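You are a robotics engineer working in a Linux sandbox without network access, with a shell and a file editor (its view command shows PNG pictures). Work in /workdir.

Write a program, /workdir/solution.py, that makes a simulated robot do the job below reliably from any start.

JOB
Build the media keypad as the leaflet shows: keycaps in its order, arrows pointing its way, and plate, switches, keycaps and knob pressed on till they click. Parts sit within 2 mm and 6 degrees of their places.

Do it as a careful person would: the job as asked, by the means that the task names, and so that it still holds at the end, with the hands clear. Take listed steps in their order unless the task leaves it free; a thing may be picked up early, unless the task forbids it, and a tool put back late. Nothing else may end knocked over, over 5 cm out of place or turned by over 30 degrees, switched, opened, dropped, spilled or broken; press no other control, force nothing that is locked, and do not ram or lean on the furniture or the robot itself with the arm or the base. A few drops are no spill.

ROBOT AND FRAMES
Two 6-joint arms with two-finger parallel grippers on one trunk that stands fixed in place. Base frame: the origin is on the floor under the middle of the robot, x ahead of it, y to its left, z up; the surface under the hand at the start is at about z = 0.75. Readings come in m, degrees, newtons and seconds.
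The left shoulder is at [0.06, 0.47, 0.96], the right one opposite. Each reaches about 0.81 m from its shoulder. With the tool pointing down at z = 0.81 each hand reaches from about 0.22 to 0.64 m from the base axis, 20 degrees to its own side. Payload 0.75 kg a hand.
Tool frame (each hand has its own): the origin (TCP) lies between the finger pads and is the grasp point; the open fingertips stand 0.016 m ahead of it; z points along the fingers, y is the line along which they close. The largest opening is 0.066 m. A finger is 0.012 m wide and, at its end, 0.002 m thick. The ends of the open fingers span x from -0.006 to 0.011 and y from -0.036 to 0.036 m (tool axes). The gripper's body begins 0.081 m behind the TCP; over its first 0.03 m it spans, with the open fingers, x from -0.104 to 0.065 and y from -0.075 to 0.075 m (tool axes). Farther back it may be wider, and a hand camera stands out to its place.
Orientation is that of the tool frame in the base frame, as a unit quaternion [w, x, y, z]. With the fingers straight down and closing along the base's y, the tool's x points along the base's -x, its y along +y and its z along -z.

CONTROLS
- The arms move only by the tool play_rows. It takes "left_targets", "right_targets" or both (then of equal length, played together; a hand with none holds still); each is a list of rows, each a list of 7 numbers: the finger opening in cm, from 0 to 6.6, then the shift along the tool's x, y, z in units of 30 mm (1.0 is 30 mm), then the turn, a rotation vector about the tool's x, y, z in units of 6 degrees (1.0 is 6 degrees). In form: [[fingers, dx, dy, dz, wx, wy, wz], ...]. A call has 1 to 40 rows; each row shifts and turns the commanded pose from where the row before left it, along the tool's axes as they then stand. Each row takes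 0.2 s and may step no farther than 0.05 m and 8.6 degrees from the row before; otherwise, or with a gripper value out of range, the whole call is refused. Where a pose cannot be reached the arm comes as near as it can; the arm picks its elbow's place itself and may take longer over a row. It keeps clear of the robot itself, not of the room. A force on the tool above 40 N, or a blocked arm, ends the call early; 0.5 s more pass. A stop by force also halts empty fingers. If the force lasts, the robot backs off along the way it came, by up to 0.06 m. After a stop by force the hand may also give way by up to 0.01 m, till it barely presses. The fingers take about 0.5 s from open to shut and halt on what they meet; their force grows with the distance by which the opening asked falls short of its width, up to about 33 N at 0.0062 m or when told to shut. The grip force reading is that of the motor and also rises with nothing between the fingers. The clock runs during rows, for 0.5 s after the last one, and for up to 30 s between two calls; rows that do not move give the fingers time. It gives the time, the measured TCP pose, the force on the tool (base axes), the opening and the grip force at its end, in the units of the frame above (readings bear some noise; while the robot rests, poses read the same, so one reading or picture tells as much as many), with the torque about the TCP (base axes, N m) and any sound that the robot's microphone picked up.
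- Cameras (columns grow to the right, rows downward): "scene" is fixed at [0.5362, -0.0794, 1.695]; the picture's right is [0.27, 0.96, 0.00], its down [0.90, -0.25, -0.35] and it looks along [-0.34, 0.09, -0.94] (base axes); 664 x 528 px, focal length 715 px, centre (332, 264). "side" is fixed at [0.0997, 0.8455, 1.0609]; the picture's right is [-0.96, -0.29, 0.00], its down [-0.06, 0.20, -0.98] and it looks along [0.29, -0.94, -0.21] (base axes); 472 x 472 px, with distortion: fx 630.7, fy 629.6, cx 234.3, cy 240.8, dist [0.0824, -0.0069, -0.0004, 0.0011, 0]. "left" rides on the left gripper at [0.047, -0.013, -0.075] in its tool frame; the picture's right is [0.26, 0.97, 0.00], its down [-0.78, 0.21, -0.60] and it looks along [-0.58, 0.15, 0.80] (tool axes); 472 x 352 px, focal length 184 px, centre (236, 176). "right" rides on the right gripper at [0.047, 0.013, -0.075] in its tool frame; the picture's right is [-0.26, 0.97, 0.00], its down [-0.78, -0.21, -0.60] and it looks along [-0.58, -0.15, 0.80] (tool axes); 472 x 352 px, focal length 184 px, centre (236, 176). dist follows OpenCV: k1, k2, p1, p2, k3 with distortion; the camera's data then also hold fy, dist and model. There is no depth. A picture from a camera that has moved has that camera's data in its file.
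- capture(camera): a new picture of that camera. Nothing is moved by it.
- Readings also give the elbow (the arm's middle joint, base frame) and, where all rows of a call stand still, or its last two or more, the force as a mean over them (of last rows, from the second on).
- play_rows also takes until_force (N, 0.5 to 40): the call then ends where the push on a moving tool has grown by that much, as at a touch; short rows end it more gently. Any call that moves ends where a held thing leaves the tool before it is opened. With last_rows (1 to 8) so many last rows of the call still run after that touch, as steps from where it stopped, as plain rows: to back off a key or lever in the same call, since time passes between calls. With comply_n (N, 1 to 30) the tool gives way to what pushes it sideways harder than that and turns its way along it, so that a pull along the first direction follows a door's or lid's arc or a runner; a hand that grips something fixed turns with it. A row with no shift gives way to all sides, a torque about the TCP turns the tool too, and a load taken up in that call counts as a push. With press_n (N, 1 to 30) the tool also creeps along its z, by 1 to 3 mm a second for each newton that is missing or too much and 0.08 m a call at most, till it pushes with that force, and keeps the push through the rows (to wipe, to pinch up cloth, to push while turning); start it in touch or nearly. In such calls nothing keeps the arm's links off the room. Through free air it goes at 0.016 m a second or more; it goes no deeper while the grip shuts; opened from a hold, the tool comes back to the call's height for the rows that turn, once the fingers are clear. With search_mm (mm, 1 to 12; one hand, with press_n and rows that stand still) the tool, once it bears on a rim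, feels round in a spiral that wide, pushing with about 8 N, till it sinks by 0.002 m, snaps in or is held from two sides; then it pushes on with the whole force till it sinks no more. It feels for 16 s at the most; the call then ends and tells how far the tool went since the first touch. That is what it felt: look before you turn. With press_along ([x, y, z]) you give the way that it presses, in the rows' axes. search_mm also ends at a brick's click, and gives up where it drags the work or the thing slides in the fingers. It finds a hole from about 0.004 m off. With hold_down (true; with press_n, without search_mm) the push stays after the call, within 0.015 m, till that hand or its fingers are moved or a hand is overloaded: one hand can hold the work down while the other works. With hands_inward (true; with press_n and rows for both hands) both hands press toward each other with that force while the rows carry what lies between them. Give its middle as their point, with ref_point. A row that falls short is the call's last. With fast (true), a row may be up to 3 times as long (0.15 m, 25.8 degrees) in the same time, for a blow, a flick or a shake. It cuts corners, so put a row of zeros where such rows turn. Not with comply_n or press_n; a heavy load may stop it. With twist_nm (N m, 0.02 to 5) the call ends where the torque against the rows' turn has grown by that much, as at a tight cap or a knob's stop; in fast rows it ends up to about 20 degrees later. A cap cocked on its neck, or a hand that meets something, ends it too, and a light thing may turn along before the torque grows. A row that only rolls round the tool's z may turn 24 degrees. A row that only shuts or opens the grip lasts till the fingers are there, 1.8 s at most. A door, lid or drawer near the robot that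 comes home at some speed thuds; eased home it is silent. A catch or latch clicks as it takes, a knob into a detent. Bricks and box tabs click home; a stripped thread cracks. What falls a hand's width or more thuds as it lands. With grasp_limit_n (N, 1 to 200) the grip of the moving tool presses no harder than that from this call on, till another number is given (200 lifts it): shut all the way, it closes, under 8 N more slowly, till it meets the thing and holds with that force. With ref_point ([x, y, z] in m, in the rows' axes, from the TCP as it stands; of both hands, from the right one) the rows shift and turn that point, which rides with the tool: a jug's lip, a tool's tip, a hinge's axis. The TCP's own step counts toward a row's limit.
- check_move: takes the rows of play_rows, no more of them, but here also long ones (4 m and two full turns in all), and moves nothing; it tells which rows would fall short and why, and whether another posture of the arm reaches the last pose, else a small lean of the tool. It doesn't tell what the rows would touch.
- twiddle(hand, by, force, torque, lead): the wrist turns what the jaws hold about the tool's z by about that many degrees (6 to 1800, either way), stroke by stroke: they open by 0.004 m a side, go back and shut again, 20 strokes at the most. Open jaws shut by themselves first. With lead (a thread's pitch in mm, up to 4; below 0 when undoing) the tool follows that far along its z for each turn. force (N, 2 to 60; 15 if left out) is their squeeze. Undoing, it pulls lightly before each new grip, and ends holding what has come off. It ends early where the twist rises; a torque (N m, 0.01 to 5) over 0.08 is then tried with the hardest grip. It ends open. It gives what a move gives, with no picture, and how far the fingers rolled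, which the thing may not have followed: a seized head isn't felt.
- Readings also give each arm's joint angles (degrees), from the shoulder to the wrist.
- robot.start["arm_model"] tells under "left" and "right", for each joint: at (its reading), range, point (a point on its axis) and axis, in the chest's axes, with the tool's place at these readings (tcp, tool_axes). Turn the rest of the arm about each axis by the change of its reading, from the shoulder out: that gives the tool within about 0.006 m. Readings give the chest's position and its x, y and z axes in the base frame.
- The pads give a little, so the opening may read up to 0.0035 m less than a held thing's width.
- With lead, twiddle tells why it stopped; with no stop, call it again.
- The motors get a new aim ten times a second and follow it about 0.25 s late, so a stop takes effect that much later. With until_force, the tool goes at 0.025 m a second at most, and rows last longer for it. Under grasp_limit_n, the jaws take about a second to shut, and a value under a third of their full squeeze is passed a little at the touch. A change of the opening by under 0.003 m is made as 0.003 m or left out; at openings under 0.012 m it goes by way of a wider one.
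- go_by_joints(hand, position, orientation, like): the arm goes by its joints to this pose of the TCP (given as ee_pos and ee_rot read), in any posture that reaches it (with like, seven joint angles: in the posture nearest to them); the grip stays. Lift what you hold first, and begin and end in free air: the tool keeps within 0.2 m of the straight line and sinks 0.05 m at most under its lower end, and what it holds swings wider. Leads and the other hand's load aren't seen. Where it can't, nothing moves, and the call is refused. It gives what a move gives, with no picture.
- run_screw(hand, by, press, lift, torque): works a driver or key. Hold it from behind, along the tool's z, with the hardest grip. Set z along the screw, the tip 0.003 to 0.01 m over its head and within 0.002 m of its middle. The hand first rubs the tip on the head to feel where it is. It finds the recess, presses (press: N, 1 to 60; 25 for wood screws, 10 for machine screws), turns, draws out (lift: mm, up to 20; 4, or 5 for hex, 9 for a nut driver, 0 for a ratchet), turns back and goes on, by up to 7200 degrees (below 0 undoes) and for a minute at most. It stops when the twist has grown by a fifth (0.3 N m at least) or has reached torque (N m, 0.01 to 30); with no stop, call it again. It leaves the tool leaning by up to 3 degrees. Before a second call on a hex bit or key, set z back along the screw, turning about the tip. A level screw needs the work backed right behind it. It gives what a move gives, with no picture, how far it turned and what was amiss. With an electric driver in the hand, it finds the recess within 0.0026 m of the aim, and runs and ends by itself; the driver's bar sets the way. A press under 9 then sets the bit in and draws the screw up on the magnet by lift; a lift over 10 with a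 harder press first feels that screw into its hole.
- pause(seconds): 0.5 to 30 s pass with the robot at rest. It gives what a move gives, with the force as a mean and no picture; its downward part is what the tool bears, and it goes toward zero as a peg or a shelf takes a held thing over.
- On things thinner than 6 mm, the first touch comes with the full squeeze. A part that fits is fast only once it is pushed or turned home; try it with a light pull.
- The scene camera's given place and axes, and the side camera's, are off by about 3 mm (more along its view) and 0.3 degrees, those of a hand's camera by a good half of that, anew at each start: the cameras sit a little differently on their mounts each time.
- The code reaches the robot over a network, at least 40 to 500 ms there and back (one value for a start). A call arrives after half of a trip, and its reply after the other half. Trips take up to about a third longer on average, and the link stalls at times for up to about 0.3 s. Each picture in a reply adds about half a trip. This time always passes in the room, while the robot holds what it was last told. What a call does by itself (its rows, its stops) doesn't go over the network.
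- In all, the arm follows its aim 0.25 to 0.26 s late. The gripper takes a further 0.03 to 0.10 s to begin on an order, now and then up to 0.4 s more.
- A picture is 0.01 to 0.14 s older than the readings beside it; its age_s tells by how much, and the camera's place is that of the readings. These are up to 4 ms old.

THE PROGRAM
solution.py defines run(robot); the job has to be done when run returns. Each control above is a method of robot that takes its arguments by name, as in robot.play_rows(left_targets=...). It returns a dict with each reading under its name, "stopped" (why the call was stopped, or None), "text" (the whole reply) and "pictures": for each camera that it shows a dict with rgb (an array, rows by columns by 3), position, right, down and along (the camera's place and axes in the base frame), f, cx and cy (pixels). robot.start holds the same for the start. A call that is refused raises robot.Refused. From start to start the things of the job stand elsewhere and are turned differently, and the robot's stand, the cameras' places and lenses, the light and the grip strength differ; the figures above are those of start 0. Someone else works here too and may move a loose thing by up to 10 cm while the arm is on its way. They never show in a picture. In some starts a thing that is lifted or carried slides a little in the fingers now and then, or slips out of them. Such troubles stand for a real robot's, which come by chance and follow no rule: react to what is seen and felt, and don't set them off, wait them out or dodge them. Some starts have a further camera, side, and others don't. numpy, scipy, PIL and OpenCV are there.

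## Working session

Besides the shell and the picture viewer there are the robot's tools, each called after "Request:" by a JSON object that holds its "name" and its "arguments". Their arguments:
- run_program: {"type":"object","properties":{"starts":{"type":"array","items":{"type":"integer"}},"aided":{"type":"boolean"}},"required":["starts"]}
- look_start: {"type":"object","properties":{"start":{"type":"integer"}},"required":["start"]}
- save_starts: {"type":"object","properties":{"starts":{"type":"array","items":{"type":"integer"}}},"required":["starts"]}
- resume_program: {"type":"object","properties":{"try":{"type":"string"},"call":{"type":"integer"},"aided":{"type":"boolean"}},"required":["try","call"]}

Start 0 reads:
time: 0.0
left_ee_pos: [0.2807, 0.071, 1.0431]
left_ee_rot: [-0.005, 0.002, 1.0, 0.009]
left_wrist_force: [-0.5, 0.1, -0.6]
left_wrist_torque: [-0.01, -0.01, 0.03]
left_width: 0.066
left_grasp_force: 0.1
left_joint angles: [61.0, 20.6, 0.0, 65.0, 0.0, 95.7, 60.8]
left_elbow: [0.1379, 0.3289, 1.22]
right_ee_pos: [0.3317, -0.2551, 1.0911]
right_ee_rot: [-0.008, -0.001, 1.0, -0.007]
right_wrist_force: [-0.6, -0.7, -0.1]
right_wrist_torque: [0.03, -0.02, 0.07]
right_width: 0.066
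right_grasp_force: 0.0
right_joint angles: [38.4, -1.4, 0.0, 85.8, 0.0, 96.8, 38.2]
right_elbow: [0.1011, -0.4379, 1.261]
chest position: [0.0, -0.0001, 0.96]
chest axes: [[1.0, -0.0002, 0.0], [0.0002, 1.0, 0.0], [0.0, 0.0, 1.0]]
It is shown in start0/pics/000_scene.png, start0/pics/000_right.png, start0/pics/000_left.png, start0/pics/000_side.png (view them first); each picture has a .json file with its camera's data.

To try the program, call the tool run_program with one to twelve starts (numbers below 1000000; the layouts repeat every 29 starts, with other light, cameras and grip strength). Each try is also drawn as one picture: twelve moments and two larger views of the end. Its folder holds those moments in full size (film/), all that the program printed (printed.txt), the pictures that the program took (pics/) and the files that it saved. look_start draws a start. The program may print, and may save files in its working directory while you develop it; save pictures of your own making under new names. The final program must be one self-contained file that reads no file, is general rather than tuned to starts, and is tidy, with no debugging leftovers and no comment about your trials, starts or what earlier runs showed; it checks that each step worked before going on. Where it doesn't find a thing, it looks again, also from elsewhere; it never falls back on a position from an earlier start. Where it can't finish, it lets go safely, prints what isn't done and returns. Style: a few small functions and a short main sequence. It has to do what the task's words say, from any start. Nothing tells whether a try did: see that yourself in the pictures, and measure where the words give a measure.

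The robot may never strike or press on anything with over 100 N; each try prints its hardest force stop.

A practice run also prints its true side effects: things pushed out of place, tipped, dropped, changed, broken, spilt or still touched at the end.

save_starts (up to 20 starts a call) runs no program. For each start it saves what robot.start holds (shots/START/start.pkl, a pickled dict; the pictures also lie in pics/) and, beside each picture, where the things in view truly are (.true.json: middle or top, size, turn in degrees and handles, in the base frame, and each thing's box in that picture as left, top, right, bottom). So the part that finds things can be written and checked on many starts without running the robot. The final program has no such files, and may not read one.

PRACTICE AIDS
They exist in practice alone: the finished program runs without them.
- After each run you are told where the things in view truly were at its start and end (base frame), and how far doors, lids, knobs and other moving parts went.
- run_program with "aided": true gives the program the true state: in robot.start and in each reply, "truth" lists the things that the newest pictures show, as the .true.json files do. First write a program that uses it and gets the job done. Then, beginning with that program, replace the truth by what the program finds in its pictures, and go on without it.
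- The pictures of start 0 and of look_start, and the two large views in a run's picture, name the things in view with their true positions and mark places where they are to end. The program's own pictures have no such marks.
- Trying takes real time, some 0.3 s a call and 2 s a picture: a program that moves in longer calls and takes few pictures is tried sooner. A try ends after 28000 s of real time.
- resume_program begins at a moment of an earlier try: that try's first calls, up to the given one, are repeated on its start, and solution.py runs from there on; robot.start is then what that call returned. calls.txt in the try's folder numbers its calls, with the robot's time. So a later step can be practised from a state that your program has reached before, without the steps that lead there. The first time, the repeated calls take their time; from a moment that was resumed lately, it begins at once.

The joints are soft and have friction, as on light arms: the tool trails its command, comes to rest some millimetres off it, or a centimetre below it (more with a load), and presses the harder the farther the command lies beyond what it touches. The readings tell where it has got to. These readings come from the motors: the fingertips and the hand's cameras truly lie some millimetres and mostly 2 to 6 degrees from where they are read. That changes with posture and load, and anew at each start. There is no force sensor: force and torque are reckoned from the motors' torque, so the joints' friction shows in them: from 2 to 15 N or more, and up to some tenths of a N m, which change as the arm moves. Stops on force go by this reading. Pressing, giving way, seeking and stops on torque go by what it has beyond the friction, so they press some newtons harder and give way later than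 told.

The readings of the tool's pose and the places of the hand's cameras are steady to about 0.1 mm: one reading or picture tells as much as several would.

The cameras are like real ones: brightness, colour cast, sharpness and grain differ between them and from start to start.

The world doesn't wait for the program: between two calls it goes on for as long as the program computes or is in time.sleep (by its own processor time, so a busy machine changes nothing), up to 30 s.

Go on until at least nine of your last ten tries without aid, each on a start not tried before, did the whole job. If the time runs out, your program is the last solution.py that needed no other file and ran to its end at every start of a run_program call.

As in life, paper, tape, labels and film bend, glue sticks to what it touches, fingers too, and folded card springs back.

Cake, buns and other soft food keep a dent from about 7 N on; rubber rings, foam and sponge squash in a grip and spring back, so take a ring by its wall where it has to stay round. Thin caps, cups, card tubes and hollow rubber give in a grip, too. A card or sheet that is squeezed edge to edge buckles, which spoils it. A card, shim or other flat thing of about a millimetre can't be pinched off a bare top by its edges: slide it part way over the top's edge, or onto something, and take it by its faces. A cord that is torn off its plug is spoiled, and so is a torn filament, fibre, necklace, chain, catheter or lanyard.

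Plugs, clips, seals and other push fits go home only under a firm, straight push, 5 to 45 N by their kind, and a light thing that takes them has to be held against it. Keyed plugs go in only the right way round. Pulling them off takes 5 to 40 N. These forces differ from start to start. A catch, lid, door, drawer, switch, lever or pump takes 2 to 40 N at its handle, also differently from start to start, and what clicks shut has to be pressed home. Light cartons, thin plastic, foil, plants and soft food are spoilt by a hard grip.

```bash
cd /workdir; ls -laR . | head -50; cat start0/pics/*.json; nproc; free -g; python3 -c "import cv2, scipy, numpy; print(cv2.__version__, scipy.__version__, numpy.__version__)"; pip list 2>/dev/null
```

```text
.:
total 16
drwxr-xr-x  4 agent agent 4096 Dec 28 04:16 .
drwxr-xr-x 22 root  root  4096 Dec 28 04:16 ..
drwxr-xr-x  2 agent agent 4096 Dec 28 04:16 pics
drwxr-xr-x  3 agent agent 4096 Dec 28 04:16 start0

./pics:
total 8
drwxr-xr-x 2 agent agent 4096 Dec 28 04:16 .
drwxr-xr-x 4 agent agent 4096 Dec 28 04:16 ..

./start0:
total 12
drwxr-xr-x 3 agent agent 4096 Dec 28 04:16 .
drwxr-xr-x 4 agent agent 4096 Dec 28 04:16 ..
drwxr-xr-x 2 agent agent 4096 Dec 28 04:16 pics

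./start0/pics:
total 1304
drwxr-xr-x 2 agent agent   4096 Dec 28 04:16 .
drwxr-xr-x 3 agent agent   4096 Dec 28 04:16 ..
-rw-r--r-- 1 agent agent    198 Jan  1  1970 000_left.json
-rw-r--r-- 1 agent agent 266273 Jan  1  1970 000_left.png
-rw-r--r-- 1 agent agent    201 Jan  1  1970 000_right.json
-rw-r--r-- 1 agent agent 232322 Jan  1  1970 000_right.png
-rw-r--r-- 1 agent agent    197 Jan  1  1970 000_scene.json
-rw-r--r-- 1 agent agent 479420 Jan  1  1970 000_scene.png
-rw-r--r-- 1 agent agent    278 Jan  1  1970 000_side.json
-rw-r--r-- 1 agent agent 320881 Jan  1  1970 000_side.png
{"position": [0.2348, 0.0563, 1.1196], "right": [-0.2527, 0.9673, 0.0211], "down": [0.7825, 0.1914, 0.5925], "along": [0.5691, 0.1662, -0.8052], "f": 183.9, "cx": 236.0, "cy": 176.0, "age_s": 0.107}{"position": [0.2864, -0.2422, 1.1668], "right": [0.2541, 0.9671, -0.0165], "down": [0.7848, -0.1961, 0.5879], "along": [0.5652, -0.1623, -0.8087], "f": 183.9, "cx": 236.0, "cy": 176.0, "age_s": 0.113}{"position": [0.5362, -0.0794, 1.695], "right": [0.2662, 0.9639, 0.0], "down": [0.9034, -0.2495, -0.3487], "along": [-0.3362, 0.0928, -0.9372], "f": 715.3, "cx": 332.0, "cy": 264.0, "age_s": 0.121}{"position": [0.0997, 0.8455, 1.0609], "right": [-0.9562, -0.2927, 0.0], "down": [-0.0601, 0.1964, -0.9787], "along": [0.2864, -0.9358, -0.2054], "f": 630.7, "cx": 234.3, "cy": 240.8, "fy": 629.6, "dist": [0.0824, -0.0069, -0.0004, 0.0011, 0], "model": "radial", "age_s": 0.101}2
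               total        used        free      shared  buff/cache   available
Mem:               3           0           3           0           0           3
Swap:              0           0           0
4.12.0 1.16.1 2.3.5
```

View /workdir/start0/pics/000_scene.png

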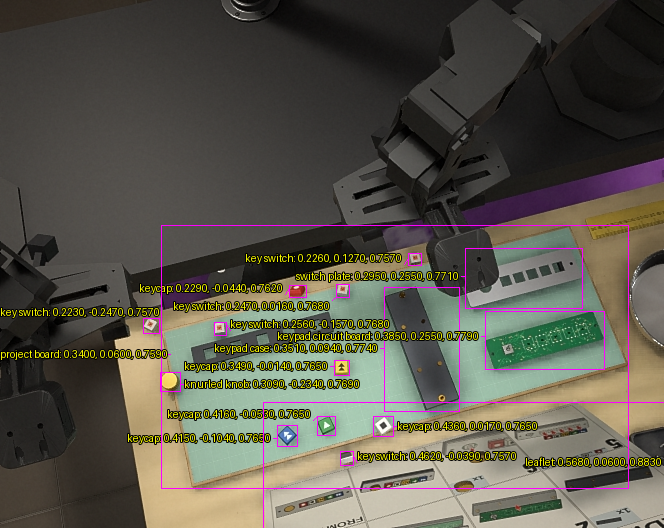

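View /workdir/start0/pics/000_right.png

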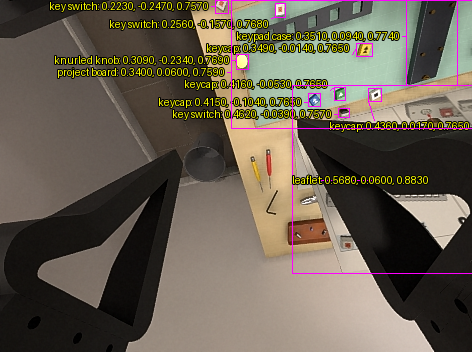

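View /workdir/start0/pics/000_left.png

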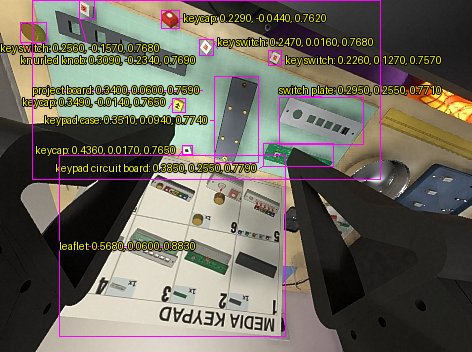

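View /workdir/start0/pics/000_side.png

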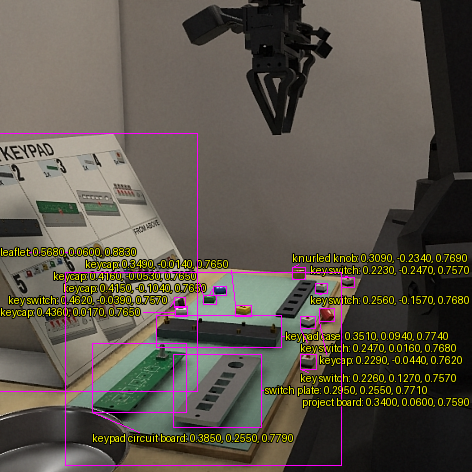

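Request:
{"name": "save_starts", "arguments": {"starts": [0,1,2,3,4,5,6,7,8,9,10,11,12,13,14,15,16,17,18,19]}}

```text
shots/0: start.pkl, pics/000_scene.true.json, pics/000_right.true.json, pics/000_left.true.json, pics/000_side.true.json
shots/1: start.pkl, pics/000_scene.true.json, pics/000_right.true.json, pics/000_left.true.json, pics/000_side.true.json
shots/2: start.pkl, pics/000_scene.true.json, pics/000_right.true.json, pics/000_left.true.json, pics/000_side.true.json
shots/3: start.pkl, pics/000_scene.true.json, pics/000_right.true.json, pics/000_left.true.json, pics/000_side.true.json
shots/4: start.pkl, pics/000_scene.true.json, pics/000_right.true.json, pics/000_left.true.json, pics/000_side.true.json
shots/5: start.pkl, pics/000_scene.true.json, pics/000_right.true.json, pics/000_left.true.json, pics/000_side.true.json
shots/6: start.pkl, pics/000_scene.true.json, pics/000_right.true.json, pics/000_left.true.json, pics/000_side.true.json
shots/7: start.pkl, pics/000_scene.true.json, pics/000_right.true.json, pics/000_left.true.json, pics/000_side.true.json
shots/8: start.pkl, pics/000_scene.true.json, pics/000_right.true.json, pics/000_left.true.json, pics/000_side.true.json
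shots/9: start.pkl, pics/000_scene.true.json, pics/000_right.true.json, pics/000_left.true.json, pics/000_side.true.json
shots/10: start.pkl, pics/000_scene.true.json, pics/000_right.true.json, pics/000_left.true.json, pics/000_side.true.json
shots/11: start.pkl, pics/000_scene.true.json, pics/000_right.true.json, pics/000_left.true.json, pics/000_side.true.json
shots/12: start.pkl, pics/000_scene.true.json, pics/000_right.true.json, pics/000_left.true.json, pics/000_side.true.json
shots/13: start.pkl, pics/000_scene.true.json, pics/000_right.true.json, pics/000_left.true.json, pics/000_side.true.json
shots/14: start.pkl, pics/000_scene.true.json, pics/000_right.true.json, pics/000_left.true.json, pics/000_side.true.json
shots/15: start.pkl, pics/000_scene.true.json, pics/000_right.true.json, pics/000_left.true.json, pics/000_side.true.json
shots/16: start.pkl, pics/000_scene.true.json, pics/000_right.true.json, pics/000_left.true.json, pics/000_side.true.json
shots/17: start.pkl, pics/000_scene.true.json, pics/000_right.true.json, pics/000_left.true.json, pics/000_side.true.json
shots/18: start.pkl, pics/000_scene.true.json, pics/000_right.true.json, pics/000_left.true.json, pics/000_side.true.json
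shots/19: start.pkl, pics/000_scene.true.json, pics/000_right.true.json, pics/000_left.true.json, pics/000_side.true.json
```

Request:
{"name": "save_starts", "arguments": {"starts": [20,21,22,23,24,25,26,27,28,29,30,31,32,33,34,35,36,37,38,39]}}

```text
shots/20: start.pkl, pics/000_scene.true.json, pics/000_right.true.json, pics/000_left.true.json, pics/000_side.true.json
shots/21: start.pkl, pics/000_scene.true.json, pics/000_right.true.json, pics/000_left.true.json, pics/000_side.true.json
shots/22: start.pkl, pics/000_scene.true.json, pics/000_right.true.json, pics/000_left.true.json, pics/000_side.true.json
shots/23: start.pkl, pics/000_scene.true.json, pics/000_right.true.json, pics/000_left.true.json, pics/000_side.true.json
shots/24: start.pkl, pics/000_scene.true.json, pics/000_right.true.json, pics/000_left.true.json, pics/000_side.true.json
shots/25: start.pkl, pics/000_scene.true.json, pics/000_right.true.json, pics/000_left.true.json, pics/000_side.true.json
shots/26: start.pkl, pics/000_scene.true.json, pics/000_right.true.json, pics/000_left.true.json, pics/000_side.true.json
shots/27: start.pkl, pics/000_scene.true.json, pics/000_right.true.json, pics/000_left.true.json, pics/000_side.true.json
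shots/28: start.pkl, pics/000_scene.true.json, pics/000_right.true.json, pics/000_left.true.json, pics/000_side.true.json
shots/29: start.pkl, pics/000_scene.true.json, pics/000_right.true.json, pics/000_left.true.json, pics/000_side.true.json
shots/30: start.pkl, pics/000_scene.true.json, pics/000_right.true.json, pics/000_left.true.json, pics/000_side.true.json
shots/31: start.pkl, pics/000_scene.true.json, pics/000_right.true.json, pics/000_left.true.json, pics/000_side.true.json
shots/32: start.pkl, pics/000_scene.true.json, pics/000_right.true.json, pics/000_left.true.json, pics/000_side.true.json
shots/33: start.pkl, pics/000_scene.true.json, pics/000_right.true.json, pics/000_left.true.json, pics/000_side.true.json
shots/34: start.pkl, pics/000_scene.true.json, pics/000_right.true.json, pics/000_left.true.json, pics/000_side.true.json
shots/35: start.pkl, pics/000_scene.true.json, pics/000_right.true.json, pics/000_left.true.json, pics/000_side.true.json
shots/36: start.pkl, pics/000_scene.true.json, pics/000_right.true.json, pics/000_left.true.json, pics/000_side.true.json
shots/37: start.pkl, pics/000_scene.true.json, pics/000_right.true.json, pics/000_left.true.json, pics/000_side.true.json
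shots/38: start.pkl, pics/000_scene.true.json, pics/000_right.true.json, pics/000_left.true.json, pics/000_side.true.json
shots/39: start.pkl, pics/000_scene.true.json, pics/000_right.true.json, pics/000_left.true.json, pics/000_side.true.json
```

```bash
cd /workdir; ls shots/0 shots/0/pics; cat shots/0/pics/000_scene.true.json; python3 -c "
import pickle
d=pickle.load(open('shots/0/start.pkl','rb'))
for k,v in d.items():
    if k=='pictures':
        for c,p in v.items(): print(c,{a:(b if a!='rgb' else b.shape) for a,b in p.items()})
    else: print(k,':',v)
"
```

```text
shots/0:
pics
start.pkl

shots/0/pics:
000_left.json
000_left.png
000_left.true.json
000_right.json
000_right.png
000_right.true.json
000_scene.json
000_scene.png
000_scene.true.json
000_side.json
000_side.png
000_side.true.json
{"time_s": 0.0, "things": [{"name": "keypad case", "centre": [0.351, 0.094, 0.774], "size": [0.16, 0.046, 0.026], "yaw": 3.0, "tilt": 0, "foot_top_z": [0.761, 0.786], "box": [384, 287, 459, 411]}, {"name": "keypad circuit board", "centre": [0.385, 0.255, 0.779], "size": [0.154, 0.04, 0.02], "yaw": -90.0, "tilt": 0, "foot_top_z": [0.769, 0.789], "box": [485, 311, 604, 369]}, {"name": "switch plate", "centre": [0.295, 0.255, 0.771], "size": [0.16, 0.046, 0.005], "yaw": -90.0, "tilt": 0, "foot_top_z": [0.769, 0.774], "box": [465, 248, 582, 308]}, {"name": "key switch", "centre": [0.256, -0.157, 0.768], "size": [0.016, 0.016, 0.015], "yaw": -98.0, "tilt": 0, "foot_top_z": [0.761, 0.776], "box": [214, 322, 226, 335]}, {"name": "key switch", "centre": [0.247, 0.016, 0.768], "size": [0.016, 0.016, 0.015], "yaw": 154.0, "tilt": 0, "foot_top_z": [0.761, 0.776], "box": [336, 284, 349, 297]}, {"name": "key switch", "centre": [0.226, 0.127, 0.757], "size": [0.016, 0.016, 0.015], "yaw":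 175.0, "tilt": 0, "foot_top_z": [0.75, 0.765], "box": [408, 253, 421, 265]}, {"name": "key switch", "centre": [0.223, -0.247, 0.757], "size": [0.016, 0.016, 0.015], "yaw": 48.0, "tilt": 0, "foot_top_z": [0.75, 0.765], "box": [143, 318, 159, 333]}, {"name": "key switch", "centre": [0.462, -0.039, 0.757], "size": [0.016, 0.016, 0.015], "yaw": 90.0, "tilt": 104, "foot_top_z": [0.748, 0.767], "box": [340, 451, 353, 465]}, {"name": "keycap", "centre": [0.415, -0.104, 0.765], "size": [0.018, 0.018, 0.009], "yaw": 30.0, "tilt": 0, "foot_top_z": [0.761, 0.77], "box": [277, 425, 297, 446]}, {"name": "keycap", "centre": [0.416, -0.053, 0.765], "size": [0.018, 0.018, 0.009], "yaw": -170.0, "tilt": 0, "foot_top_z": [0.761, 0.77], "box": [317, 416, 335, 435]}, {"name": "keycap", "centre": [0.349, -0.014, 0.765], "size": [0.018, 0.018, 0.009], "yaw": 167.0, "tilt": 0, "foot_top_z": [0.761, 0.77], "box": [334, 360, 349, 375]}, {"name": "keycap", "centre": [0.436, 0.017, 0.765], "size": [0.018, 0.018, 0.009], "yaw": 20.0, "tilt": 0, "foot_top_z": [0.761, 0.77], "box": [373, 416, 393, 436]}, {"name": "keycap", "centre": [0.229, -0.044, 0.762], "size": [0.018, 0.018, 0.009], "yaw": -109.0, "tilt": 46, "foot_top_z": [0.75, 0.773], "box": [289, 285, 306, 297]}, {"name": "knurled knob", "centre": [0.309, -0.234, 0.769], "size": [0.022, 0.022, 0.016], "yaw": -143.0, "tilt": 0, "foot_top_z": [0.761, 0.777], "box": [160, 372, 180, 391]}, {"name": "project board", "centre": [0.34, 0.06, 0.759], "size": [0.59, 0.21, 0.019], "yaw": -90.0, "tilt": 0, "foot_top_z": [0.75, 0.769], "box": [161, 225, 628, 488]}, {"name": "leaflet", "centre": [0.568, 0.06, 0.883], "size": [0.42, 0.193, 0.265], "yaw": -90.0, "tilt": 0, "foot_top_z": [0.75, 1.015], "box": [263, 402, 664, 528]}]}stopped : None
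text : time: 0.0
left_ee_pos: [0.2807, 0.071, 1.0431]
left_ee_rot: [-0.005, 0.002, 1.0, 0.009]
left_wrist_force: [-0.5, 0.1, -0.6]
left_wrist_torque: [-0.01, -0.01, 0.03]
left_width: 0.066
left_grasp_force: 0.1
left_joint angles: [61.0, 20.6, 0.0, 65.0, 0.0, 95.7, 60.8]
left_elbow: [0.1379, 0.3289, 1.22]
right_ee_pos: [0.3317, -0.2551, 1.0911]
right_ee_rot: [-0.008, -0.001, 1.0, -0.007]
right_wrist_force: [-0.6, -0.7, -0.1]
right_wrist_torque: [0.03, -0.02, 0.07]
right_width: 0.066
right_grasp_force: 0.0
right_joint angles: [38.4, -1.4, 0.0, 85.8, 0.0, 96.8, 38.2]
right_elbow: [0.1011, -0.4379, 1.261]
chest position: [0.0, -0.0001, 0.96]
chest axes: [[1.0, -0.0002, 0.0], [0.0002, 1.0, 0.0], [0.0, 0.0, 1.0]]
time : 0.0
left_ee_pos : [0.2807, 0.071, 1.0431]
left_ee_rot : [-0.005, 0.002, 1.0, 0.009]
left_wrist_force : [-0.5, 0.1, -0.6]
left_wrist_torque : [-0.01, -0.01, 0.03]
left_width : 0.066
left_grasp_force : 0.1
left_joint angles : [61.0, 20.6, 0.0, 65.0, 0.0, 95.7, 60.8]
left_elbow : [0.1379, 0.3289, 1.22]
right_ee_pos : [0.3317, -0.2551, 1.0911]
right_ee_rot : [-0.008, -0.001, 1.0, -0.007]
right_wrist_force : [-0.6, -0.7, -0.1]
right_wrist_torque : [0.03, -0.02, 0.07]
right_width : 0.066
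right_grasp_force : 0.0
right_joint angles : [38.4, -1.4, 0.0, 85.8, 0.0, 96.8, 38.2]
right_elbow : [0.1011, -0.4379, 1.261]
chest position : [0.0, -0.0001, 0.96]
chest axes : [[1.0, -0.0002, 0.0], [0.0002, 1.0, 0.0], [0.0, 0.0, 1.0]]
scene {'position': array([ 0.5362, -0.0794,  1.695 ]), 'right': array([0.2662, 0.9639, 0.    ]), 'down': array([ 0.9034, -0.2495, -0.3487]), 'along': array([-0.3362,  0.0928, -0.9372]), 'f': 715.3, 'cx': 332.0, 'cy': 264.0, 'age_s': 0.121, 'rgb': (528, 664, 3)}
right {'position': array([ 0.2864, -0.2422,  1.1668]), 'right': array([ 0.2541,  0.9671, -0.0165]), 'down': array([ 0.7848, -0.1961,  0.5879]), 'along': array([ 0.5652, -0.1623, -0.8087]), 'f': 183.9, 'cx': 236.0, 'cy': 176.0, 'age_s': 0.113, 'rgb': (352, 472, 3)}
left {'position': array([0.2348, 0.0563, 1.1196]), 'right': array([-0.2527,  0.9673,  0.0211]), 'down': array([0.7825, 0.1914, 0.5925]), 'along': array([ 0.5691,  0.1662, -0.8052]), 'f': 183.9, 'cx': 236.0, 'cy': 176.0, 'age_s': 0.107, 'rgb': (352, 472, 3)}
side {'position': array([0.0997, 0.8455, 1.0609]), 'right': array([-0.9562, -0.2927,  0.    ]), 'down': array([-0.0601,  0.1964, -0.9787]), 'along': array([ 0.2864, -0.9358, -0.2054]), 'f': 630.7, 'cx': 234.3, 'cy': 240.8, 'fy': 629.6, 'dist': array([ 0.0824, -0.0069, -0.0004,  0.0011,  0.    ]), 'model': 'radial', 'age_s': 0.101, 'rgb': (472, 472, 3)}
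arm_model : {'left': {'at': [61.04, 20.61, 0.0, 64.98, 0.05, 95.71, 60.8], 'range': [[-175.0, 175.0], [-104.0, 70.0], [0.0, 0.0], [2.0, 178.0], [-175.0, 175.0], [-105.0, 126.0], [-175.0, 175.0]], 'point': [[0.06, 0.47, -0.0481], [0.06, 0.47, 0.0], [0.06, 0.47, 0.0], [0.1381, 0.3288, 0.2598], [0.2347, 0.1543, 0.2752], [0.2829, 0.0671, 0.2829], [0.2817, 0.0691, 0.1782]], 'axis': [[0.0, 0.0, -1.0], [0.875, 0.4842, 0.0], [0.0, 0.0, 0.0], [0.875, 0.4842, 0.0], [-0.4827, 0.8724, -0.0769], [0.875, 0.4841, -0.0008], [0.0117, -0.0194, 0.9997]], 'slides': [False, False, False, False, False, False, False], 'tcp': [0.2807, 0.071, 0.0832], 'tool_axes': [[-0.9999, 0.0034, 0.011], [0.0036, 0.9998, 0.0194], [-0.0109, 0.0194, -0.9998]]}, 'right': {'at': [38.38, -1.43, 0.0, 85.82, -0.03, 96.82, 38.21], 'range': [[-175.0, 175.0], [-104.0, 70.0], [0.0, 0.0], [2.0, 178.0], [-175.0, 175.0], [-105.0, 126.0], [-175.0, 175.0]], 'point': [[0.06, -0.47, -0.048], [0.06, -0.47, 0.0], [0.06, -0.47, 0.0], [0.1008, -0.4377, 0.3014], [0.2568, -0.3141, 0.321], [0.3348, -0.2523, 0.3307], [0.3331, -0.2537, 0.226]], 'axis': [[0.0, 0.0, 1.0], [-0.6209, 0.7839, 0.0], [0.0, 0.0, 0.0], [-0.6209, 0.7839, 0.0], [0.7801, 0.6179, 0.0978], [-0.6209, 0.7839, -0.0004], [-0.0162, -0.0134, -0.9998]], 'slides': [False, False, False, False, False, False, False], 'tcp': [0.3317, -0.255, 0.131], 'tool_axes': [[-0.9999, -0.002, 0.0154], [-0.0022, 0.9999, -0.0133], [-0.0154, -0.0134, -0.9998]]}}
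```

```bash
cd /workdir; mkdir -p tools tmp; cat > tools/mont.py <<'E'
import sys, cv2, numpy as np
def mont(ims, cols, out):
    h=max(i.shape[0] for i in ims); w=max(i.shape[1] for i in ims)
    rows=(len(ims)+cols-1)//cols
    M=np.zeros((rows*h,cols*w,3),np.uint8)
    for k,i in enumerate(ims):
        M[k//cols*h:k//cols*h+i.shape[0],k%cols*w:k%cols*w+i.shape[1]]=i
    cv2.imwrite(out,M)
if __name__=='__main__':
    out=sys.argv[1]; cols=int(sys.argv[2]); s=float(sys.argv[3])
    ims=[]
    for f in sys.argv[4:]:
        i=cv2.imread(f); i=cv2.resize(i,None,fx=s,fy=s,interpolation=cv2.INTER_CUBIC if s>1 else cv2.INTER_AREA)
        cv2.putText(i,f[-30:],(3,12),0,0.4,(0,255,255),1); ims.append(i)
    mont(ims,cols,out)
E
python3 tools/mont.py tmp/a.png 3 1 shots/{0,1,2,3,4,5}/pics/000_scene.png
python3 tools/mont.py tmp/b.png 3 1 shots/{6,7,8,9,10,11}/pics/000_scene.png
python3 tools/mont.py tmp/c.png 3 1.3 shots/{0,1,2,3,4,5}/pics/000_side.png
```

```text
(no output)
```

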